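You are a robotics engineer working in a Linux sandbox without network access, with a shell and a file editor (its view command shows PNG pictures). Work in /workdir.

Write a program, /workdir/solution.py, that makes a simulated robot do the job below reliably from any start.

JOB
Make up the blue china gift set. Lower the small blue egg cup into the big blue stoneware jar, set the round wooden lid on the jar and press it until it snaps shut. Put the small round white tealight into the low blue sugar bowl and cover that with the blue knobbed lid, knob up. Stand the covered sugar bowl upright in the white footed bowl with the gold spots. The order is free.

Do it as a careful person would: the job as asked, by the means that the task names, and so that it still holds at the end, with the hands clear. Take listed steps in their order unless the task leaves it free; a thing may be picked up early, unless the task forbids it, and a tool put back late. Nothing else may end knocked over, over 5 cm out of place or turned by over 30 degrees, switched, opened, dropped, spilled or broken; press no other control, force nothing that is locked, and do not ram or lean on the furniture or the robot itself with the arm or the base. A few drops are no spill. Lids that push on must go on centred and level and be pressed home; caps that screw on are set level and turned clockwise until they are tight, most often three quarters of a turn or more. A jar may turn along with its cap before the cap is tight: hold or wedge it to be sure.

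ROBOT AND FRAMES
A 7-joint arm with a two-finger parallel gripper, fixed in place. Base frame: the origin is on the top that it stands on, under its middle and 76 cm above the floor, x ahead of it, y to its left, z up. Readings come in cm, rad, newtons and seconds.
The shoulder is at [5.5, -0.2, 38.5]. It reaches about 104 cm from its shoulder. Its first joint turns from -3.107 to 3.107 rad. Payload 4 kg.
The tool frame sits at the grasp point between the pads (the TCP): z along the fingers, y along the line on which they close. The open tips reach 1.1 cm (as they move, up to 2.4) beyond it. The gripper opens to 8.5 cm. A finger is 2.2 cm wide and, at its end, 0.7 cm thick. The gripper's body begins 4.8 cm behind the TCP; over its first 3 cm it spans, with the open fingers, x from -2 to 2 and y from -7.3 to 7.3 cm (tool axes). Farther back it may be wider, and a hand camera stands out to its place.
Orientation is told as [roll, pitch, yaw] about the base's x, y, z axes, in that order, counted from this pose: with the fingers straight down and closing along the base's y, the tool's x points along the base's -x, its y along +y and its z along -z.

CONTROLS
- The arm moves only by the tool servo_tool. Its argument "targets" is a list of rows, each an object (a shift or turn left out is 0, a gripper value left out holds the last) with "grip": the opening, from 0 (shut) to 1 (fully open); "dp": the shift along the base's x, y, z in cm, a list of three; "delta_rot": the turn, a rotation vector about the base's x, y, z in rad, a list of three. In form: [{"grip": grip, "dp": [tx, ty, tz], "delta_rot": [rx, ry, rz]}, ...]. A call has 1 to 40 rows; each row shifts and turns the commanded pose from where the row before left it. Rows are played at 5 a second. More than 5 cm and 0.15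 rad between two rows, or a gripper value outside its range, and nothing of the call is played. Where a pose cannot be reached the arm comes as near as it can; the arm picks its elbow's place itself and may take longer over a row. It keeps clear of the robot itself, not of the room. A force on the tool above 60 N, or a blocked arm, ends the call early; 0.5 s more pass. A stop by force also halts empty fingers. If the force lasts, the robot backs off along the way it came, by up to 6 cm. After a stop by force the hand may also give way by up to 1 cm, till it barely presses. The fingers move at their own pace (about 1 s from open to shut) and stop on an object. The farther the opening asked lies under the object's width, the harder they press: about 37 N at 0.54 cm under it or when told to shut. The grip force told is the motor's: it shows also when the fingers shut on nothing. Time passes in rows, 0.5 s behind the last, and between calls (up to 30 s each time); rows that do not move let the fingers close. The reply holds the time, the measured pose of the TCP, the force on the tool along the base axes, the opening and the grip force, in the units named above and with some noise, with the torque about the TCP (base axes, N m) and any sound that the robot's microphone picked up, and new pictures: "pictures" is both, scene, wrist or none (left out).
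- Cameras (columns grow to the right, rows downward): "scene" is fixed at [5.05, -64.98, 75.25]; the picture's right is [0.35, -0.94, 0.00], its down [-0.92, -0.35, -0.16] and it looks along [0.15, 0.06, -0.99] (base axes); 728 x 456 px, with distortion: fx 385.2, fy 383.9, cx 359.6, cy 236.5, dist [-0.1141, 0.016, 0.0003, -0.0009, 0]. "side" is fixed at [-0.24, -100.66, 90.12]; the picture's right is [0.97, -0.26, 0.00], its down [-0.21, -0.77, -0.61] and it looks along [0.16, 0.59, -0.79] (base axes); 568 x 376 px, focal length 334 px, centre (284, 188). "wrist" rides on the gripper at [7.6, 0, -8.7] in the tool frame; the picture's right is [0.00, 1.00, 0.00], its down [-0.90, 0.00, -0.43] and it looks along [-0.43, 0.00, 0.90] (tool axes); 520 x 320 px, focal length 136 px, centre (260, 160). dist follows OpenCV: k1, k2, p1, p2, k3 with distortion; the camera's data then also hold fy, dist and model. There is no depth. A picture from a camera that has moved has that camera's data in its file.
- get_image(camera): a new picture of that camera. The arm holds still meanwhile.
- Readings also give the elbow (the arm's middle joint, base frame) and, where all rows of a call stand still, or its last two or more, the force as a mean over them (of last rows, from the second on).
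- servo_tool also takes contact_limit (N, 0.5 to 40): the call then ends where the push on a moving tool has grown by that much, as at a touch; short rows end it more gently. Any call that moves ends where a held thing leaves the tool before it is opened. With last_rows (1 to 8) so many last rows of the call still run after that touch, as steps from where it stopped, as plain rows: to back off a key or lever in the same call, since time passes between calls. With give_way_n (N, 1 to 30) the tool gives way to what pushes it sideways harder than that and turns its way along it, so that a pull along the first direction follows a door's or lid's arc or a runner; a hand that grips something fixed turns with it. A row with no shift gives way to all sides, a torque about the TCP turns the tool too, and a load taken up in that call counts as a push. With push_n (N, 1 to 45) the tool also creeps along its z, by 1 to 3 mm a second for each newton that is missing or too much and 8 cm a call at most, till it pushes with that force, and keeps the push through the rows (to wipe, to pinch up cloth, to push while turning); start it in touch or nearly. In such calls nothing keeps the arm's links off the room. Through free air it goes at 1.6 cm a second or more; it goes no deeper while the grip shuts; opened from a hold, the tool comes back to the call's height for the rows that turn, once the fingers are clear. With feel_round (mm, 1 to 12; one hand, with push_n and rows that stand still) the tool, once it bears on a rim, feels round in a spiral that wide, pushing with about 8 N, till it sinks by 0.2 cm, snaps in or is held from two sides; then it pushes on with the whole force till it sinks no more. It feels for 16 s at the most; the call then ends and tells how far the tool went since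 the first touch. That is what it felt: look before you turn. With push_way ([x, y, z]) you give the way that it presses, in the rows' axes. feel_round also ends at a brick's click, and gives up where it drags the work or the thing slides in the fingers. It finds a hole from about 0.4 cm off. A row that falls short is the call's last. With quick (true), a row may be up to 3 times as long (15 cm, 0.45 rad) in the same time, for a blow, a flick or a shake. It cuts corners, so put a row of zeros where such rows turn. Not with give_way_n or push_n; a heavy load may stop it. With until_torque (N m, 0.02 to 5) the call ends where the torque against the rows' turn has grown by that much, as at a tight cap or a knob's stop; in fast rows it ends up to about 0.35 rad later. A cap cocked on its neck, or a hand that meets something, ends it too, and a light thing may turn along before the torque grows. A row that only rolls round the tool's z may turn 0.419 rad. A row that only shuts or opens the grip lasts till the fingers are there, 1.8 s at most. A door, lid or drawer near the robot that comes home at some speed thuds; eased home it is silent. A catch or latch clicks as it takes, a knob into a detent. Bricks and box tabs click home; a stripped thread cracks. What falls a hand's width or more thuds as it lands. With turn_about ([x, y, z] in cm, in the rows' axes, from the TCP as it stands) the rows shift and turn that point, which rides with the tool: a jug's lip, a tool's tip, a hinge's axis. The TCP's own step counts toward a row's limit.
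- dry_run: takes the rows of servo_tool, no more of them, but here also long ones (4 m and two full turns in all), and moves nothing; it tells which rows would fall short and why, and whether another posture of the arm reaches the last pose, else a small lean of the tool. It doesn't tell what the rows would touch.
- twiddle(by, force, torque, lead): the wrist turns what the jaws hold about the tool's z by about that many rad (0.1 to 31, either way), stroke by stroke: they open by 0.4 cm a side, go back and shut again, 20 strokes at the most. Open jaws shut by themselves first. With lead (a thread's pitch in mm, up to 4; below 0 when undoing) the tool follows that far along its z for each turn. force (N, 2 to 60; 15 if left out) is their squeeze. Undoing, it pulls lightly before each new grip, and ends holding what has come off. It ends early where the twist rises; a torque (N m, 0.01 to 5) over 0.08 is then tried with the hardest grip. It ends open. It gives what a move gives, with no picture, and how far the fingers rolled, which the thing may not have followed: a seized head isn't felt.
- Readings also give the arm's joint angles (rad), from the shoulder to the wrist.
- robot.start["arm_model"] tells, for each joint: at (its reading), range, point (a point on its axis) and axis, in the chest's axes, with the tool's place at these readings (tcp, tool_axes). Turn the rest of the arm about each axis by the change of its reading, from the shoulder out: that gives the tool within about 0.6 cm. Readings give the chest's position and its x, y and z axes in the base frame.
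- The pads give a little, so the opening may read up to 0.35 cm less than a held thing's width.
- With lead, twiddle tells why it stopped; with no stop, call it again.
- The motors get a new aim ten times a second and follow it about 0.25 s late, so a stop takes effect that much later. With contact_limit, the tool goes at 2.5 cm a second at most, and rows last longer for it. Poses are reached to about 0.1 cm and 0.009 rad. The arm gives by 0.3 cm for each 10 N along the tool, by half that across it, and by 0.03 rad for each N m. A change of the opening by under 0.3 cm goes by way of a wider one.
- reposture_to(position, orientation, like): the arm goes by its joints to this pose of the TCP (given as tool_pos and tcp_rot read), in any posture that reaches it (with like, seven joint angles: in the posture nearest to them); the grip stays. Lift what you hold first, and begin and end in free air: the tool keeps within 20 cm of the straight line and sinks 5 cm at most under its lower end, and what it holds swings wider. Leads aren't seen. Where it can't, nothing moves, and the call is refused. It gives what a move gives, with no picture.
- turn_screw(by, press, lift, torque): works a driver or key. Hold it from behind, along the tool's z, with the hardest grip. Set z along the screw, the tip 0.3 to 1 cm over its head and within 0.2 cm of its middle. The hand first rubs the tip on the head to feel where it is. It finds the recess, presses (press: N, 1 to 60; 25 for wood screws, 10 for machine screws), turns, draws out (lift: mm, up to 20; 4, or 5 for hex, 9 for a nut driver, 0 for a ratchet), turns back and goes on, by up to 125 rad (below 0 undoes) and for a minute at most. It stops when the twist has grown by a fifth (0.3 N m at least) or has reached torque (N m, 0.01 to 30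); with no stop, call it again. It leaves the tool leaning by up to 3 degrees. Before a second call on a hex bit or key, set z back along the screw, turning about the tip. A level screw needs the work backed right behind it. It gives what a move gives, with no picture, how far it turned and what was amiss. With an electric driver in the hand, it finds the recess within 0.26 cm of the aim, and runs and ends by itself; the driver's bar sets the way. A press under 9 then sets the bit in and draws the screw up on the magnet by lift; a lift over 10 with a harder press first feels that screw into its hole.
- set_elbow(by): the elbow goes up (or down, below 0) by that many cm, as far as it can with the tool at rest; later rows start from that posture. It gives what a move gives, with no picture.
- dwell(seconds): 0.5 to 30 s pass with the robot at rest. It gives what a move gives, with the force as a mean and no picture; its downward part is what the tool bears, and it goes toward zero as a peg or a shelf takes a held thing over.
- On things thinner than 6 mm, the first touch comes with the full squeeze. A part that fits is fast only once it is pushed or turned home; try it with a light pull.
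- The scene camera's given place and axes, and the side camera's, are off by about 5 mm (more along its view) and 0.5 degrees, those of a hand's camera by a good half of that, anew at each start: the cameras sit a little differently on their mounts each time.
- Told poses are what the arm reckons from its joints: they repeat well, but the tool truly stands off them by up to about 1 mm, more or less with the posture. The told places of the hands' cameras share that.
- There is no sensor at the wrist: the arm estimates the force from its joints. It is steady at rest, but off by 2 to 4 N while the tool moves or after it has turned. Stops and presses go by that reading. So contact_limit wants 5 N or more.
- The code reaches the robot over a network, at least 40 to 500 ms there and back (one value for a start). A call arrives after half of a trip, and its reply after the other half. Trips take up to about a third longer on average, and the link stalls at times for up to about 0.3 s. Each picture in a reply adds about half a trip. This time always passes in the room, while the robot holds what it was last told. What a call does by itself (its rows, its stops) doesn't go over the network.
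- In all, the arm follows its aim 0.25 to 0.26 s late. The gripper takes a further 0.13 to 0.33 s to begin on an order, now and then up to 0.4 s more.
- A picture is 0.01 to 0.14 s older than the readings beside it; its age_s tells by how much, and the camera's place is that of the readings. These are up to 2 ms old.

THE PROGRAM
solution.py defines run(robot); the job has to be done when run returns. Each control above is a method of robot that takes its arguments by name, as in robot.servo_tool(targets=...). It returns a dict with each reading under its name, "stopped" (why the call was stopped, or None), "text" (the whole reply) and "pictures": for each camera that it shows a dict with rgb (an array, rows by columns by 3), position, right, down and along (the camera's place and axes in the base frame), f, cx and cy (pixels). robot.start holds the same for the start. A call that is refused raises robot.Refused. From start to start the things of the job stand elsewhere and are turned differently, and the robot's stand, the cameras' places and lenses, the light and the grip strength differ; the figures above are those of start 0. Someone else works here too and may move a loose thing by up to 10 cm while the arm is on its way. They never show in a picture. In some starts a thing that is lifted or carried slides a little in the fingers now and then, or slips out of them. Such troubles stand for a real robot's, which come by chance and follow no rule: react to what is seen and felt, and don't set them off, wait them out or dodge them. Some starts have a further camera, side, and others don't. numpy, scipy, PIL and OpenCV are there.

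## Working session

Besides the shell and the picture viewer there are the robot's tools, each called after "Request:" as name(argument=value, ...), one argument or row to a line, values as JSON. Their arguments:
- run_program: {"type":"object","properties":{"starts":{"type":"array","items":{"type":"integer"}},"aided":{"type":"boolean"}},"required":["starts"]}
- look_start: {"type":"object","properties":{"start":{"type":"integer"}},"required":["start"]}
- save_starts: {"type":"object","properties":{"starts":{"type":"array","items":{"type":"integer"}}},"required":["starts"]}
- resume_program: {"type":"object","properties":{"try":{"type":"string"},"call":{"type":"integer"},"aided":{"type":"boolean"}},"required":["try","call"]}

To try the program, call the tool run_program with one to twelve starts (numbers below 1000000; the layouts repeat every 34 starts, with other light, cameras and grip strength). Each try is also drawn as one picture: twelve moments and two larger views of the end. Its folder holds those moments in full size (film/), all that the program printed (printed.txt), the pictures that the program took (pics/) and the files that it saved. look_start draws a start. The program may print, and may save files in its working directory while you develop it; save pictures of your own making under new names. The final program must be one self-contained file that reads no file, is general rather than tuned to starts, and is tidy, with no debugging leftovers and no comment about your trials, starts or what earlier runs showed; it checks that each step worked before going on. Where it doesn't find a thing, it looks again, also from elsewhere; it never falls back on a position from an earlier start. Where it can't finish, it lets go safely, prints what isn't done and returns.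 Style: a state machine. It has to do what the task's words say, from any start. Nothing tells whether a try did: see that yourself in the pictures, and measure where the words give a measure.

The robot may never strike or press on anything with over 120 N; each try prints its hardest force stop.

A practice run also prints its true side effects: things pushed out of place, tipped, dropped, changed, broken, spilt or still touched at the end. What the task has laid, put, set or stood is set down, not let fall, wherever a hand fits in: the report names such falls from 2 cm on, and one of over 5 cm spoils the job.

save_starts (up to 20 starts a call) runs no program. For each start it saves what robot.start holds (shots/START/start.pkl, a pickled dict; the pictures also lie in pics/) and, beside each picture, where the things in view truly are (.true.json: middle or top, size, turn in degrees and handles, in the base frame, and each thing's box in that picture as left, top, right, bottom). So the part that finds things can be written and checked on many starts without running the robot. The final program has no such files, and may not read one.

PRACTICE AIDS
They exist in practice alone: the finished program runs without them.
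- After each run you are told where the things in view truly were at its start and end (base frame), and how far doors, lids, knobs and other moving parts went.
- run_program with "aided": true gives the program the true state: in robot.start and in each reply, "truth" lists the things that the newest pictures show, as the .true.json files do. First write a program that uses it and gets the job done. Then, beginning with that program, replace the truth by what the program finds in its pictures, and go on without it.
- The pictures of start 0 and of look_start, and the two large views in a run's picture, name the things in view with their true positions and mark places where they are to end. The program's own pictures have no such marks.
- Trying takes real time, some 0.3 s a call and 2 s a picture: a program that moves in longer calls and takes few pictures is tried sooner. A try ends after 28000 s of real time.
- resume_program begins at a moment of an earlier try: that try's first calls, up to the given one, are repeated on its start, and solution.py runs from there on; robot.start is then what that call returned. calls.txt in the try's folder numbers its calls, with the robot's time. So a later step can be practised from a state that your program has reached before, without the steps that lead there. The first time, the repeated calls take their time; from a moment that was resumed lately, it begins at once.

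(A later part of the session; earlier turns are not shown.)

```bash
            self.travel(p, self.arm.axes(p, UP * twist), gap=0 if self.held is None else None)
            views.append(self.look())
        return views

    def wide_sweep(self, centre, radius):
        """Views from an arc round the robot that passes the centre."""
        angles = bearing(centre - self.arm.shoulder) + np.linspace(-1.2, 1.2, 6)
        return self.sweep(self.arm.shoulder + radius * toward(np.clip(angles, -2.1, 2.1)), 32)

    def locate(self, shape):
        """Looks for a thing where it was, where the fixed cameras suggest, and then all over."""
        room = self.room

        def seen_at(pose):
            middle = shape.middle(pose)
            views = self.look_round(middle + UP * shape.waist)
            room.follow_up(views, shape, self.thing)
            if not room.search(shape, views, middle, tumbled=shape in SEATS):
                return False
            found = shape.middle(room.poses[shape])
            return norm(found - middle) < 5 or room.search(
                shape, self.look_round(found + UP * shape.waist), found, tumbled=shape in SEATS)

        if shape in room.poses and seen_at(room.poses[shape]):
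            return
        centre = np.mean([pose.at for pose in room.poses.values()], 0)
        for radius in (40, 62):
            views = self.wide_sweep(centre, radius)
            views += [self.look(camera) for camera in self.fixed_cameras]
            hints = (room.candidates(shape, views)
                     + room.candidates(shape, views, tumbled=shape.outside == "blue"))
            hints = [hint for hint in hints if not room.taken(shape, hint[1])]
            places = np.array([shape.middle(pose) for _, pose in hints])
            if any(seen_at(hints[i][1]) for i in peaks(places, np.array([s for s, _ in hints]), 2)):
                return
        room.poses.pop(shape, None)
        self.tries[self.thing] += TRIES // 2
        raise Mishap(f"the {shape.name} is not to be seen")

    # ------------------------------------------------------------ moving

    def take_hold(self, pose):
        arm = self.arm
        self.held = Pose((pose.at - arm.p) @ arm.R, pose.axis @ arm.R)
        self.keep_hold()

    def keep_hold(self):
        """Notes where the held thing now is, and makes sure that the fingers still have it."""
        arm = self.arm
        if self.held is None:
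            return
        at, axis = arm.p + arm.R @ self.held.at, arm.R @ self.held.axis
        if arm.gap < max(0.15, self.grip.width - 1.2) or "left the tool" in (arm.reply["stopped"] or ""):
            self.held = None
            self.room.put(self.thing, Pose(at * FLAT, UP))
            raise Mishap(f"the {self.thing.name} is not in the fingers")
        self.room.put(self.thing, Pose(at, axis))

    def measure_held(self, views):
        if self.thing not in LOWERED and self.room.confirm(self.thing, views):
            self.take_hold(self.room.poses[self.thing])

    def let_go(self, gap):
        self.keep_hold()
        self.held = None
        self.arm.grip(gap)

    def load(self):
        """The held thing and what is in it."""
        return [shape for shape in self.room.poses
                if self.held is not None and self.thing in self.room.stack(shape)]

    def course(self, p, R, way, gap):
        """Downward poses along the way that end over p and pass above everything.

        An empty hand keeps its height; a held thing stays as low as it can."""
        arm, empty = self.arm, self.held is None
        margin = 2.5 if empty else 1.5
        body, pivot = np.vstack([hand_points(arm.gap), hand_points(gap)]), np.zeros(3)
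        if not empty:
            pivot = self.thing.middle(self.held)
            body = np.vstack([body, self.thing.surface(self.held), self.held.at])
        first, last = arm.attitude(arm.p, arm.R), arm.attitude(p, R)
        if abs(first[2]) > 2.5:
            first[2] = arm.joints[6] + wrap(first[2] - arm.joints[6])
        share = np.cumsum(ramp(norm(way - POST[0]), 14, 17) + 0.01)
        share = (share - share[0]) / (share[-1] - share[0])
        heights = self.room.heights(margin, *self.load())
        path, needs = [], []
        for point, part, z in zip(way, share, np.linspace(arm.p[2], p[2], len(way))):
            place = point
            for _ in range(3):
                axes = arm.axes(place, first + part * (last - first))
                place = point - axes @ pivot * FLAT + z * UP
            place = arm.within_reach(place, axes)
            points = place * FLAT + body @ axes.T
            need = (self.room.lookup(heights, points) - points[:, 2]).max() + margin
            needs.append(max(need, z) if empty else need)
            path.append((place * FLAT, axes))
        needs[-1] = max(needs[-1], p[2])
        gone = np.append(0, np.cumsum(norm(np.diff(way, axis=0))))
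        levels = (needs - 1.5 * np.maximum(np.abs(gone - gone[:, None]) - 1.5, 0)).max(1)
        return [(arm.within_reach(place + z * UP, axes), axes) for (place, axes), z in zip(path, levels)]

    def fly(self, path, gap=None):
        arrived = self.arm.follow(path, 3.5 if self.held is None else 2, gap)
        self.keep_hold()
        p, R = path[-1]
        if not arrived:
            raise Mishap("the arm was stopped on its way")
        if norm(self.arm.p - p) > 1.5 or norm(rotvec(self.arm.R @ R.T)) > 0.1:
            raise Mishap("the arm did not get where it was sent")

    def travel(self, p, R, gap=None):
        """Goes to a downward pose, or to as near above it as is safe."""
        arm = self.arm
        if self.held is None:
            way = arm.arc(p)
        else:
            pivot = self.thing.middle(self.held)
            way = np.linspace(arm.p + arm.R @ pivot, p + R @ pivot, int(norm(p - arm.p)) + 10) * FLAT
        self.fly(self.course(p, R, way, arm.gap if gap is None else gap), gap)

    def low_course(self, p, R):
        """A course for the held thing that goes round what is tall."""
        arm, pivot = self.arm, self.thing.middle(self.held)
        start, goal = arm.p + arm.R @ pivot, p + R @ pivot
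        out = norm((self.room.ground - arm.shoulder) * FLAT)
        most = max(70, *norm((np.array([start, goal]) - arm.shoulder) * FLAT) + 1)
        way = self.room.route(start, goal, max(self.thing.radius + 2, 5),
                              (out > NEAREST) & (out < most), *self.load())
        return self.course(p, R, way, arm.gap)

    def rate(self, p, R, gap, *without):
        """The cost of working at each of many poses, and the hand's roll there."""
        reached, roll = self.arm.posture(p, R)
        reached &= self.arm.posture(p + 4 * UP, R)[0] & self.arm.posture(p + 9 * UP, R)[0]
        points = p[:, None] + np.einsum("nij,kj->nki", R, hand_points(gap))
        lean = np.arccos(np.clip(-R[:, 2, 2], -1, 1))
        cost = (self.room.crowding(points, *without) + 2 * lean + 4 * lean ** 2
                + 10 * R[:, 2, 1] ** 2 + 0.03 * roll ** 2)
        return np.where(reached & (points[..., 2].min(1) > 0.1), cost, np.inf), roll

    def placings(self, held, grip):
        """Poses of the tool that put the held thing in its place, with their costs and rolls."""
        thing, room = self.thing, self.room
        holder, seat = SEATS[thing][0], room.seat(thing)
        spins = align(UP, seat.axis) @ SPINS
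        if thing in LOWERED:
            R = np.concatenate([spins @ leaning(lean) for lean in LEANS[:11]])
            p = holder.top(room.poses[holder]) + (LOWERED[thing] - tip_reach(grip.width)) * R[..., 2]
        else:
            R = spins @ align(held.axis, UP)
            p = seat.at - R @ held.at
        cost, roll = self.rate(p, R, grip.loose, thing, *room.stack(holder))
        coming = (seat.at - room.poses[thing].at) * FLAT
        cost += 1 - R[..., 0] @ coming / max(norm(coming), 10)  # the camera should see ahead
        if thing in LOWERED:
            cost += 10 * norm(R[..., 2] + seat.axis)
        return p, R, cost, roll

    def standings(self, held, grip, spot):
        """The same for standing it on a spot of the table, as nearly upright as the hand can."""
        level = align(held.axis, UP)
        excess = max(between(level[:, 2], -UP) - MOST_LEAN, 0)
        about = level[:, 1] * math.copysign(1, np.cross(level[:, 2], -UP) @ level[:, 1])
        level = turn(about * excess) @ level
        lowest = (np.vstack([self.thing.surface(held), held.at]) @ level[2]).min()
        R = SPINS @ level
        p = (spot - R @ self.thing.middle(held)) * FLAT - lowest * UP
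        p[:, 2] = np.maximum(p[:, 2], 0.2 - (hand_points(grip.width) @ level[2]).min())
        cost, roll = self.rate(p, R, grip.loose, self.thing)
        return p, R, cost + 12 * excess + 3 * (p[:, 2] + lowest), roll

    def best(self, p, R, cost, roll):
        """The cheapest of the rated poses, counting the turn from where the hand is."""
        cost = cost + 0.3 * np.abs(roll - self.arm.posture(self.arm.p, self.arm.R)[1])
        if not np.isfinite(cost.min()):
            raise Mishap("the place is out of reach")
        return p[cost.argmin()], R[cost.argmin()]

    def plan_grasp(self, fallen):
        """The grip and the pose of the tool that suit both taking the thing and putting it down."""
        thing, pose = self.thing, self.room.poses[self.thing]
        spot = self.room.free_spot(thing.middle(pose), thing.bound + 3, thing)
        roll_now = self.arm.posture(self.arm.p, self.arm.R)[1]
        options = []
        for grip in RIGHTING_GRIPS[thing] if fallen else [GRIPS[thing]]:
            for lean, side in product(RIGHTING_LEANS if fallen else LEANS, {grip.offset, -grip.offset}):
                R = align(UP, pose.axis) @ SPINS @ leaning(lean)
                p = (pose.at + grip.height * pose.axis + side * R[..., 1]
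                     - (tip_reach(grip.width) - grip.depth) * R[..., 2])
                tips = p[:, 2] + (R[:, 2] @ hand_points(grip.width).T).min(1)
                p[:, 2] += np.clip(0.3 - tips, 0, 0.7)
                cost, roll = self.rate(p, R, grip.wide, thing)
                cost += 0.1 * np.abs(roll - roll_now)
                if np.isfinite(cost.min()):
                    k = cost.argmin()
                    held = Pose((pose.at - p[k]) @ R[k], pose.axis @ R[k])
                    _, _, later, roll_later = (self.standings(held, grip, spot) if fallen
                                               else self.placings(held, grip))
                    cost += (later + 0.3 * np.abs(roll[:, None] - roll_later)).min(1)
                    options.append((cost.min(), grip, p[cost.argmin()], R[cost.argmin()]))
        options = [option for option in options if np.isfinite(option[0])]
        if not options:
            raise Mishap(f"the {thing.name} is out of reach")
        return min(options, key=lambda option: option[0])[1:]

    def upright_hand(self, tips, line, gap, *without):
        """A pose with the fingertips at tips, pointing down, and the tool's x along a line."""
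        R = np.array([turn(UP * bearing(way)) @ leaning(lean) for way in (line, -line) for lean in LEANS])
        p = tips - tip_reach(gap) * R[..., 2]
        return self.best(p, R, *self.rate(p, R, gap, *without))

    def point_down(self):
        """Rises clear of everything and takes the plain posture with the tool downward."""
        arm = self.arm
        arm.follow([(arm.within_reach(arm.p * FLAT + max(arm.p[2], 29) * UP, arm.R), arm.R)], 2)
        out = (arm.p - arm.shoulder) * FLAT
        p = arm.shoulder * FLAT + unit(out) * np.clip(norm(out), 38, 58) + 30 * UP
        R = arm.axes(p, np.zeros(3))
        arm.reposture(p, R, arm.chain.solve(p, R, np.array([bearing(out), 0.5, 0, 1.5, 0, 1.1, 0]))[0])

    # ------------------------------------------------------------ the states

    def survey(self):
        room = self.room
        if self.visits[State.SURVEY] == 1:
            first = [self.view(*item) for item in self.robot.start["pictures"].items()]
        else:
            first = self.wide_sweep(self.arm.p, 50) + [self.look(name) for name in self.fixed_cameras]
        hints = [room.candidates(shape, first)[:1] for shape in THINGS if shape is not TEALIGHT]
        places = [pose.at for hint in hints for score, pose in hint if score > 0.3]
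        if len(places) < 2:
            return State.SURVEY
        ends = max(product(places, places), key=lambda e: norm(e[0] - e[1]) + 0.01 * norm(e[1]))
        views = self.sweep(np.linspace(*ends, 8), 23)
        rough = {shape: pose for shape in THINGS if shape.outside != "white"
                 for score, pose in room.candidates(shape, views)[:1] if score > 0.3}
        if len(rough) < 2:
            return State.SURVEY
        self.mount = calibrate(views, rough)
        for view in views:
            view.mount(self.mount)
        if sum([room.search(shape, views) for shape in THINGS]) < 3:
            return State.SURVEY
        room.chart(views + first + [self.look(name) for name in self.fixed_cameras])
        return State.CHOOSE

    def choose(self):
        room = self.room
        self.visits.clear()
        order = list(STEPS)
        bowl = room.poses.get(SUGAR_BOWL)
        if bowl is not None and (bowl.axis[2] < 0.98 or norm((bowl.at - self.arm.shoulder) * FLAT) > 75):
            order[:2] = SUGAR_BOWL, TEALIGHT
        first = {KNOB_LID: (TEALIGHT, SUGAR_BOWL), WOODEN_LID: (EGG_CUP,)}
        for thing in order:
            if not self.done(thing) and self.tries[thing] < TRIES and all(map(self.done, first.get(thing, ()))):
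                self.thing = thing
                self.tries[thing] += 1
                known = thing in room.poses and SEATS[thing][0] in room.poses
                return self.begin() if known else State.FIND
        return State.FINISH

    def begin(self):
        if self.thing is not WOODEN_LID:
            return State.GRASP
        return State.CENTRE if self.room.at_seat(WOODEN_LID) else State.SLIDE

    def find(self):
        self.locate(SEATS[self.thing][0])
        self.locate(self.thing)
        return State.CHOOSE if self.done(self.thing) else self.begin()

    def grasp(self):
        arm, room, thing = self.arm, self.room, self.thing
        before = room.poses[thing]
        fallen = before.axis[2] < 0.7
        self.grip, p, R = self.plan_grasp(fallen)
        self.travel(p + 9 * UP, R, gap=self.grip.wide)
        views = [self.look()]
        if before.at[2] == 0:
            there = room.confirm(thing, views) or room.search(thing, views, before.at)
        else:
            there = not room.missing(thing, views)
        if not there:
            self.locate(thing)
        room.follow_up(views, thing)
        shift = thing.middle(room.poses[thing]) - thing.middle(before)
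        if norm(shift) > 0.7 or room.poses[thing].axis @ before.axis < 0.98:
            return State.GRASP
        p = p + shift
        arm.move(p * FLAT + arm.p * UP, R)
        if (arm.creep(p, R) or 0) > 0.3:
            raise Mishap(f"the fingers met something on the way to the {thing.name}")
        arm.grip(0)
        self.take_hold(room.poses[thing])
        self.fly([(arm.p + 0.8 * UP, R)])
        self.fly([(arm.p + 1.0 * UP, R)])
        if fallen:
            return State.STAND
        if thing not in LOWERED:
            self.measure_held([self.look()])
        return State.CARRY

    def hover(self, p, R):
        """From a pose that puts the thing down, back to where it hangs clear over its holder."""
        holder = SEATS[self.thing][0]
        back = -R[:, 2] if self.thing in LOWERED else UP
        rise = holder.column(self.room.poses[holder])[2] + 2 - (p + R @ self.held.at)[2]
        return p + back * rise / back[2], back

    def carry(self):
        room, holder = self.room, SEATS[self.thing][0]
        aim = room.seat(self.thing).at
        p, R = self.best(*self.placings(self.held, self.grip))
        over, _ = self.hover(p, R)
        if norm((over - self.arm.p) * FLAT) < 7:
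            self.travel(over - 7 * unit(R[:, 0] * FLAT), R)
        else:
            path = self.low_course(over, R)
            left = norm(np.array([place - over for place, _ in path]) * FLAT)
            self.fly(path[:max(np.argmax(left < 7), 1)])
        views = [self.look()]
        base = room.stack(holder)[0]
        if not (room.confirm(base, views) or room.search(base, views, aim)):
            self.locate(base)
        if holder is not base and room.in_view(holder, views) > 0.8 and room.missing(holder, views):
            self.locate(holder)
        if norm(room.seat(self.thing).at - aim) > 1:
            return State.CARRY
        self.travel(over, R)
        views = [self.look()]
        self.measure_held(views)
        if room.missing(base, views):
            self.locate(base)
            if norm(room.seat(self.thing).at - aim) > 1:
                return State.CARRY
            self.travel(over, R)
        return State.SET_DOWN

    def set_down(self):
        arm, thing = self.arm, self.thing
        places, axes, _, _ = self.placings(self.held, self.grip)
        k = np.einsum("nij,ij->n", axes, arm.R).argmax()
        p, R = places[k], axes[k]
        over, back = self.hover(p, R)
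        arm.move(over * FLAT + arm.p * UP, R)
        for stop in over, p + 1.2 * back:
            short = arm.creep(stop, R) or 0
            self.keep_hold()
            if short > 0.8:
                raise Mishap(f"the {thing.name} met something on the way down")
        if thing is TEALIGHT:
            arm.creep(p, R, 0.2, slack=0.5)
            self.drop_tealight(back)
        else:
            if arm.creep(p - 0.9 * back, R, 0.15, slack=1.2, limit=5) is None:
                self.keep_hold()
                raise Mishap(f"nothing bore the {thing.name} where it should")
            self.let_go(self.grip.loose)
        arm.move(over, R, step=0.7)
        return State.CHECK

    def drop_tealight(self, back):
        """The bowl's neck leaves the fingers little play: tries higher up if they can't let go."""
        arm = self.arm
        self.let_go(self.grip.loose)
        for rise in (2.0, 0.8):
            arm.grip(self.grip.width - 1)
            if arm.gap < self.grip.width - 0.6:
                break
            arm.move(arm.p + rise * back, step=0.5)
            arm.grip(self.grip.loose)
        self.room.put(TEALIGHT, self.room.seat(TEALIGHT))

    def stand(self):
        self.put_aside()
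        self.locate(self.thing)
        return State.GRASP

    def put_aside(self):
        arm, room, thing = self.arm, self.room, self.thing
        spot = room.free_spot(thing.middle(room.poses[thing]), thing.bound + 3, *self.load())
        p, R = self.best(*self.standings(self.held, self.grip, spot))
        self.travel(p + 2 * UP, R)
        arm.creep(p - UP, R, 0.3, slack=1.5)
        self.let_go(self.grip.loose)
        arm.move(arm.p + 5 * UP, step=0.7)

    def plan_pinch(self):
        """Where on the table's edge, and from which side, the arm can best take the wooden lid."""
        arm, room = self.arm, self.room
        lid = room.poses[WOODEN_LID].at * FLAT
        point, out = room.edge
        hand = math.copysign(1, (lid - arm.shoulder) @ np.cross(out, UP))
        along = hand * np.cross(out, UP)
        heights = room.heights(WOODEN_LID.radius + 0.5, WOODEN_LID)
        least, plan = np.inf, None
        for shift, slant in product(sorted(range(-32, 33, 4), key=abs), np.radians([20, 10, 30, 38])):
            inset = min(2.3, 2.9 * math.cos(slant) - 1.1 * math.sin(slant))
            spot = lid + shift * along + ((point - lid) @ out - inset) * out
            ahead = along * math.sin(slant) - out * math.cos(slant)
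            poses = [side_pose(spot - 8 * ahead - UP, ahead, hand, 20, 5),
                     side_pose(spot - 3 * ahead + 2 * UP, ahead, hand, 15, 5)]
            points = np.array([p + hand_points(5) @ R.T for p, R in poses])
            cost = (0.1 * abs(shift) + abs(slant - 0.35) + room.crowding(points, WOODEN_LID).sum()
                    + 10 * (room.lookup(heights, np.linspace(lid, spot, 20)) > 1).mean())
            if cost >= least:
                continue
            joints = np.array([bearing(arm.wrist(*poses[0])), 1.2, 0, 1.2, 1.2 * hand, 1.5, -1.4 * hand])
            for pose in poses:
                joints, margin = arm.chain.solve(*pose, joints)
                cost += 20 * max(0.08 - margin, 0) if margin >= 0 else np.inf
            if cost < least:
                least, plan = cost, Pinch(spot, ahead, hand, joints)
        if plan is None:
            raise Mishap("no place on the table's edge suits the wooden lid")
        return plan

    def look_at_lid(self):
        room = self.room
        at = room.poses[WOODEN_LID].at
        self.travel(*self.vantage(at + 20 * UP + 3 * room.edge[1], np.linspace(-2.4, 2.4, 13)), gap=4.2)
        views = [self.look()]
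        room.follow_up(views)
        if not room.confirm(WOODEN_LID, views):
            self.locate(WOODEN_LID)
        room.fit_edge(at, views, 20)

    def slide(self):
        arm, room = self.arm, self.room
        self.look_at_lid()
        lid = room.poses[WOODEN_LID]
        if lid.axis[2] < 0.8:
            raise Mishap("the wooden lid does not lie the right way up")
        self.pinch = self.plan_pinch()
        way = (self.pinch.spot - lid.at) * FLAT
        if norm(way) < 0.45:
            return State.PINCH
        p, R = self.upright_hand(WOODEN_LID.top(lid) - room.edge[1], way, 4.2, WOODEN_LID)
        self.travel(p + 3 * UP, R)
        if room.missing(WOODEN_LID, [self.look()]):
            return State.SLIDE
        short = arm.creep(p - 0.7 * UP, R, 0.2, slack=0.9, limit=5)
        if short is None or short > 1.3:
            raise Mishap("the fingertips did not come down on the wooden lid")
        arm.move(arm.p - 0.2 * UP)
        arm.move(arm.p + way + 0.3 * unit(way), step=0.7)
        arm.move(arm.p + 3 * UP, step=0.7)
        room.put(WOODEN_LID, Pose(self.pinch.spot * FLAT, UP))
        return State.SLIDE

    def pinch_lid(self):
        arm, room = self.arm, self.room
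        _, ahead, hand, joints = self.pinch
        lid = room.poses[WOODEN_LID].at
        point, out = room.edge
        room_left = (point - lid) @ out + 1.1 * norm(np.cross(ahead, out)) + 0.3
        depth = min(1.8, (5.1 - room_left / -(ahead @ out)) / 0.94)

        def under(raised, pitch, gap=5.0):
            """The lower finger under the lid, whose near side it has raised by so many degrees."""
            tilt, down = math.radians(raised), math.radians(pitch)
            tip = (lid + ahead * (5.1 - 10.2 * math.cos(tilt) + depth * math.cos(down))
                   + UP * (10.2 * math.sin(tilt) - depth * math.sin(down)))
            return side_pose(tip, ahead, hand, pitch, gap)

        outside, R = side_pose(lid - 8 * ahead - UP, ahead, hand, 20, 5)
        arm.move(arm.within_reach(arm.p * FLAT + 26 * UP, arm.R), step=3.5, gap=5)
        arm.reposture(outside + 23 * UP, R, arm.chain.solve(outside + 23 * UP, R, joints)[0])
        arm.move(outside + 7 * UP, R, step=3)
        if room.missing(WOODEN_LID, [self.look()]):
            raise Mishap("the wooden lid is no longer at the table's edge")
        for pose in (outside, R), under(-2, 20):
            if (arm.creep(*pose, limit=8) or 0) > 0.4:
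                raise Mishap("the fingers met something on the way under the wooden lid")
        lifting = [under(0, 20), under(8, 18), under(15, 15)]
        arm.follow(lifting, 0.5)
        arm.move(*under(15, 15, 2.7), step=0.3, gap=0)
        arm.grip(0)
        self.way_back = lifting[::-1] + [under(-2, 20), (outside, R)]
        self.grip = Grip(0, 0, depth, 2.7, 5, 3.7)
        axis = arm.R[:, 1] * np.sign(arm.R[2, 1])
        middle = arm.p + (tip_reach(2.7) + LID_BEYOND_TIPS) * arm.R[:, 2]
        self.take_hold(Pose(middle - WOODEN_LID.waist * axis, axis))
        arm.move(*side_pose(lid - 2 * ahead + 8 * UP, ahead, hand, 13, 2.7), step=1)
        self.keep_hold()
        return State.LAY

    def plan_lay(self):
        """The direction from which the pinched lid is brought over the jar."""
        arm, hand = self.arm, self.pinch.hand
        rim = JAR.top(self.room.poses[JAR])
        options = []
        for swing in np.radians(np.arange(-30, 61, 10)):
            ahead = turn(UP * hand * swing) @ self.pinch.ahead
            poses = [side_pose(rim - 15 * ahead + 2 * UP, ahead, hand, 0, 2.7),
                     side_pose(rim - 9 * ahead, ahead, hand, 0, 3.7),
                     side_pose(rim - 6 * ahead, ahead, hand, 0, 3.7)]
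            points = np.array([p + hand_points(3.7) @ R.T for p, R in poses])
            cost, joints = 0.3 * abs(swing) + self.room.crowding(points, WOODEN_LID, JAR).sum(), arm.joints
            for pose in poses:
                joints, margin = arm.chain.solve(*pose, joints)
                cost += 10 * max(0.15 - margin, 0) if margin >= 0 else np.inf
            options.append((cost, ahead))
        cost, ahead = min(options, key=lambda option: option[0])
        if not np.isfinite(cost):
            raise Mishap("the jar is out of reach from the side")
        return ahead

    def lay(self):
        arm, room = self.arm, self.room
        ahead, aim = self.plan_lay(), room.poses[JAR].at

        def before_jar(distance, height):
            tip = JAR.top(room.poses[JAR]) - distance * ahead + height * UP
            return side_pose(tip, ahead, self.pinch.hand, 0, 2.7)

        p, R = before_jar(15, 2)
        self.fly([(arm.p * FLAT + (p[2] + 1) * UP, arm.R), (p, R)])
        views = [self.look()]
        if room.missing(JAR, views) and not room.search(JAR, views, aim):
            raise Mishap("the jar is not where it was")
        if norm(room.poses[JAR].at - aim) > 1:
            return State.LAY
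        self.fly([before_jar(6, 1.5)])
        views = [self.look()]
        if room.missing(JAR, views) and room.search(JAR, views, aim) and norm(room.poses[JAR].at - aim) > 1:
            return State.LAY
        short = arm.creep(*before_jar(6, -0.7), 0.2, slack=1.0, limit=5)
        self.keep_hold()
        if short is None or short > 1.6:
            raise Mishap("the jar's rim did not bear the wooden lid")
        self.let_go(self.grip.loose)
        arm.move(arm.p - 3.5 * ahead, step=0.7)
        self.point_down()
        return State.CENTRE

    def centre(self):
        arm, room = self.arm, self.room
        views = self.look_round(room.seat(WOODEN_LID).at + 4 * UP)
        if not (room.confirm(WOODEN_LID, views) or room.search(WOODEN_LID, views, room.poses[JAR].at)):
            raise Mishap("the wooden lid is not on the jar")
        if not room.at_seat(WOODEN_LID):
            return State.SLIDE
        rim = JAR.top(room.poses[JAR])
        way = (rim - WOODEN_LID.middle(room.poses[WOODEN_LID])) * FLAT
        if norm(way) < 0.3:
            return State.PRESS
        touch = rim + 1.3 * UP - unit(way) * (math.sqrt(WOODEN_LID.radius ** 2 - 2.1 ** 2) + 1.1)
        p, R = self.upright_hand(touch, way, 4.2, WOODEN_LID, JAR)
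        outside = p - way - 0.8 * unit(way)
        self.travel(outside + 4 * UP, R, gap=4.2)
        if (arm.creep(outside, R) or 0) > 0.3:
            raise Mishap("the fingers met something beside the wooden lid")
        arm.creep(p + 0.1 * unit(way), R, 0.2, slack=0.3)
        arm.move(arm.p - unit(way), step=0.3)
        room.put(WOODEN_LID, Pose(rim - 0.4 * UP, UP))
        return State.CENTRE

    def press(self):
        arm = self.arm
        home = WOODEN_LID.top(self.room.seat(WOODEN_LID))
        p, R = self.upright_hand(home, arm.R[:, 0], 4.2, WOODEN_LID, JAR)
        self.travel(p + 3 * UP, R, gap=4.2)
        arm.move(p + 2 * UP, R)
        idle = arm.force[2]
        arm.creep(p - 0.3 * UP, R, 0.2, slack=1.2)
        while arm.force[2] - idle < 30 and arm.p[2] > p[2] - 0.6:
            arm.move(arm.p - 0.4 * UP, step=0.2)
        self.pressed_home = abs(arm.p[2] - p[2]) < 0.3
        arm.move(p + 3 * UP, R, step=0.7)
        if not self.pressed_home:
            raise Mishap("the wooden lid did not go home")
        return State.CHECK

    def check(self):
        """Looks over the holder and all that should be in it or on it."""
        room, thing = self.room, self.thing
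        holder = SEATS[thing][0]
        views = self.look_round(holder.top(room.poses[holder]) + UP)
        room.follow_up(views, thing)
        shapes = [thing] if thing in COVERS.values() else [holder, thing]
        if thing is SUGAR_BOWL and room.at_seat(TEALIGHT):
            shapes.append(TEALIGHT)
        for shape in shapes:
            if not (room.confirm(shape, views) or room.search(shape, views, room.poses[shape].at)):
                self.locate(shape)
        if thing is WOODEN_LID:
            _, above, tilt = room.misfit(thing)
            self.pressed_home = room.at_seat(thing) and above < 0.4 and tilt < math.radians(3.5)
        return State.CHOOSE

    def free_hand(self):
        """Sets down what is held, and gets the hand up and clear."""
        arm = self.arm
        if self.held is not None and self.visits[State.RECOVER] > 2:
            arm.creep(arm.p * FLAT)
            self.let_go(self.grip.loose)
        elif self.held is not None and self.thing is WOODEN_LID:
            (p, R), height = self.way_back[0], (arm.p[2] + 2) * UP
            self.fly([(arm.p * FLAT + height, arm.R), (p * FLAT + height, R), (p, R)])
            arm.creep(p - 1.2 * UP, R)
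            self.let_go(self.grip.wide)
            arm.follow(self.way_back[1:], 0.5)
        elif self.held is not None:
            self.put_aside()
        self.point_down()

    def recover(self):
        self.free_hand()
        if self.thing is None:
            return State.SURVEY if self.visits[State.SURVEY] < 4 else State.FINISH
        if self.visits[State.RECOVER] == 1 and self.thing in self.room.poses:
            self.locate(self.thing)
        return State.CHOOSE

    def finish(self):
        self.free_hand()
        self.arm.grip(FULL_GAP)
        return State.END


def run(robot):
    Job(robot).run()
E
python - <<'E'
s=open('/workdir/src/g_job.py').read()
s=s.replace("self.pinch = ","self.approach = ").replace("self.pinch.","self.approach.").replace("= self.pinch\n","= self.approach\n").replace("def pinch_lid","def pinch")
open('/workdir/src/g_job.py','w').write(s)
E
cat > dev/debug.py <<'E'


# ======== development harness (not part of the final program)
import pickle, time, traceback, builtins
np.set_printoptions(precision=2, suppress=True, linewidth=200)
_TN={'blue egg cup':EGG_CUP,'stoneware jar':JAR,'lid':WOODEN_LID,'tealight':TEALIGHT,'sugar bowl':SUGAR_BOWL,'sugar bowl lid':KNOB_LID,'footed bowl':FOOTED_BOWL}
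_LOG=[]; _PICS=[]; _T={}; _CALLS=[]
def _log(*a): _LOG.append(' '.join(str(x) for x in a))
def print(*a): _log('!!',*a); builtins.print(*a)
def _cmp(shape,pose):
    m=pose.at+pose.axis*(shape.height/2 if shape is not TEALIGHT else .85); t=_T.get(shape)
    return '%s %s tilt %.1f'%(shape.name,m,np.degrees(between(pose.axis,UP)))+(' | err %s true tilt %s'%(m-t['centre'],t['tilt']) if t else '')
class _Spy:
    def __init__(s,r): s.r=r; s.Refused=r.Refused; s.start=r.start; s.note(r.start); _CALLS.append(('start',{},r.start))
    def note(s,rep):
        for t in rep.get('truth') or []:
            if t['name'] in _TN: _T[_TN[t['name']]]=t
    def __getattr__(s,n):
        def f(**k):
            rep=getattr(s.r,n)(**k); s.note(rep); _CALLS.append((n,k,rep))
            if n=='get_image': _log('   pic',len(_PICS),k['camera'])
            else:
                ex={a:b for a,b in rep.items() if a in('heard',) or 'reach' in a or 'short' in a}
                _log('     #%d'%(len(_CALLS)-1),n[:5],len(k.get('targets',[])),'L' if 'contact_limit' in k else '','t',rep['time_s'],rep['tool_pos'],'F',rep['ft_force'],'gap',rep['finger_gap'],(rep['stopped'] or '')[8:48],ex or '')
            return rep
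        return f
def _wrap(cls,n,after=None,before=None):
    f=getattr(cls,n)
    def g(s,*a,**k):
        if before: before(s,*a,**k)
        r=f(s,*a,**k)
        if after: after(s,r,*a,**k)
        return r
    setattr(cls,n,g)
for _s in State:
    if _s is not State.END: _wrap(Job,_s.name.lower(),before=lambda j,_s=_s:_log('==',_s.name,j.thing and j.thing.name,'cpu %.0f'%time.process_time()))
_wrap(Job,'locate',before=lambda j,sh:_log(' = locate',sh.name))
def _m(r,sh,v): return 'merit %.2f view %.2f '%(merit(sh,r.poses[sh],v,r.besides(sh)),r.in_view(sh,v))+_cmp(sh,r.poses[sh]) if sh in r.poses else sh.name
for _n in ('confirm','search'): _wrap(Room,_n,lambda r,res,sh,v,*a,_n=_n,**k:_log('  ',_n,res,_m(r,sh,v)))
_wrap(Room,'missing',lambda r,res,sh,v:(res or traceback.extract_stack()[-3].name!='follow_up') and _log('   missing',res,_m(r,sh,v)))
_wrap(Job,'view',lambda j,v,c,p:_PICS.append((str(len(_PICS)),c,p,j.arm.p,j.arm.R,list(_T.values()),j.arm.gap)))
_wrap(Job,'plan_grasp',lambda j,r,f:_log('   plan',r[1],'att',j.arm.attitude(r[1],r[2]),'fallen' if f else ''))
_wrap(Job,'plan_pinch',lambda j,r:_log('   pinch',r))
_wrap(Job,'check',lambda j,r:_log('   misfit',np.array(j.room.misfit(j.thing))*[1,1,57.3]))
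def run(robot):
    job=Job(_Spy(robot))
    try: job.run()
    except Exception: print(traceback.format_exc()[-900:])
    finally:
        _log('mount',job.mount)
        open('log.txt','w').write('\n'.join(_LOG)+'\n'); pickle.dump(_PICS,open('log.pkl','wb')); pickle.dump(job.mount,open('mount.pkl','wb')); pickle.dump(_CALLS,open('calls.pkl','wb'))
E
cat > mk.sh <<'E'
#!/bin/sh
# mk.sh [debug]: builds solution.py from src/
cd /workdir; cat src/[a-g]_*.py > solution.py; for x in "$@"; do cat dev/$x.py >> solution.py; done; python -c "import solution"
E
chmod +x mk.sh; sed -i 's/from collections import namedtuple/from collections import Counter, namedtuple/; s/^from enum import Enum, auto/from enum import Enum, auto\nfrom itertools import cycle, product/' src/a_head.py; ./mk.sh debug; python t6.py; df -h /workdir | tail -1; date
```

```text
14 [-0.    0.04  0.02] [0.7  0.76 0.88 0.6  0.88 0.64 1.08 0.1  0.08 0.06 0.03 0.02 0.05 0.11] [48.8  29.94  0.  ] [-0.  1.  0.] 15
22 [ 0.01 -0.03  0.03] [0.64 0.66 0.92 0.7  0.65 0.64 1.14 0.11 0.19 0.14 0.15 0.12 0.29 0.08] [49.21 30.05  0.  ] [0. 1. 0.] 12
27 [-0.01 -0.02  0.03] [0.69 0.77 0.82 0.75 0.67 0.65 1.16 0.1  0.12 0.17 0.09 0.12 0.1  0.1 ] [55.54 29.83  0.  ] [0. 1. 0.] 13
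t3 [ 0.04 -0.04  0.04] [0.62 0.77 0.89 0.63 0.67 0.67 1.13 0.12 0.05 0.16 0.18 0.14 0.21 0.09] [51.85 30.08  0.  ] [0. 1. 0.] 13
30 [ 0.02 -0.06  0.03] [0.65 0.62 0.82 0.76 0.6  0.71 0.93 0.19 0.2  0.21 0.16 0.26 0.13 0.27] [53.31 29.73  0.  ] [0. 1. 0.] 13
t5 [-0.02 -0.01  0.03] [0.53 0.79 0.88 0.83 0.78 0.68 1.14 0.07 0.07 0.08 0.08 0.08 0.07 0.1 ] [51.77 29.98  0.  ] [0. 1. 0.] 11
/dev/vda        252G  1.9G   80G   3% /
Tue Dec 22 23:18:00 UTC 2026
```

Request:
run_program(
  starts=[0],
  aided=true,
)

```text
start 0: the program ran to its end; ended at 308 s after 149 calls; force stops 0; side effects: none; picture: runs/013_start0/film.png
truly, at the start (base frame, cm): blue egg cup middle [25.5, -16.1, 3.1], turned -85.0 degrees; stoneware jar middle [4.2, -50.0, 6.1], turned -62.0 degrees; tealight middle [7.7, -61.5, 0.9], turned -102.0 degrees; sugar bowl middle [23.6, -68.4, 3.3], turned -66.0 degrees; sugar bowl lid middle [21.6, -50.6, 1.8], turned 166.0 degrees; footed bowl middle [2.3, -76.2, 3.4], turned 90.0 degrees; lid middle [20.0, -35.0, 1.4], turned 90.0 degrees; driftwood lamp middle [1.1, -30.6, 4.3], turned -2.0 degrees
truly, at the end (base frame, cm): blue egg cup middle [25.5, -16.1, 3.1], turned -85.0 degrees; stoneware jar middle [4.2, -50.0, 6.1], turned -62.0 degrees; tealight middle [2.6, -76.4, 4.7], turned -88.0 degrees; sugar bowl middle [2.3, -76.3, 6.3], turned -60.0 degrees; sugar bowl lid middle [21.6, -50.6, 1.8], turned 166.0 degrees; footed bowl middle [2.3, -76.3, 3.4], turned 90.0 degrees; parcel scale tare button middle [25.1, 25.5, 1.9], slid to -0.0 (shut 0.0, open 0.2); parcel scale middle [16.5, 20.0, 0.9], turned 90.0 degrees; lamp cord middle [0.2, 4.5, 0.4]
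truly, parts that move: lamp switch slides from 0 (shut) to 7 (open) mm: 0 at the start, 0 to 0 on the way, 0 at the end; purse flap turns from 0 (shut) to 165 (open) degrees: 165 at the start, 165 to 165 on the way, 165 at the end; right long flap turns from 0 (shut) to 150 (open) degrees: 104 at the start, 104 to 104 on the way, 104 at the end; far short flap turns from 0 (shut) to 150 (open) degrees: 104 at the start, 104 to 104 on the way, 104 at the end; parcel scale tare button slides from 0 (shut) to 2 (open) mm: -0 at the start, -0 to -0 on the way, -0 at the end
carry: the place is out of reach
check: the arm was stopped on its way
recover: the arm did not take the new posture
recover: the arm did not take the new posture
recover: the arm did not take the new posture
recover: the arm did not take the new posture
finish: the arm did not take the new posture
Not done: the knobbed lid does not sit on the sugar bowl; the egg cup is not in the jar; the wooden lid is not pressed shut on the jar.
```

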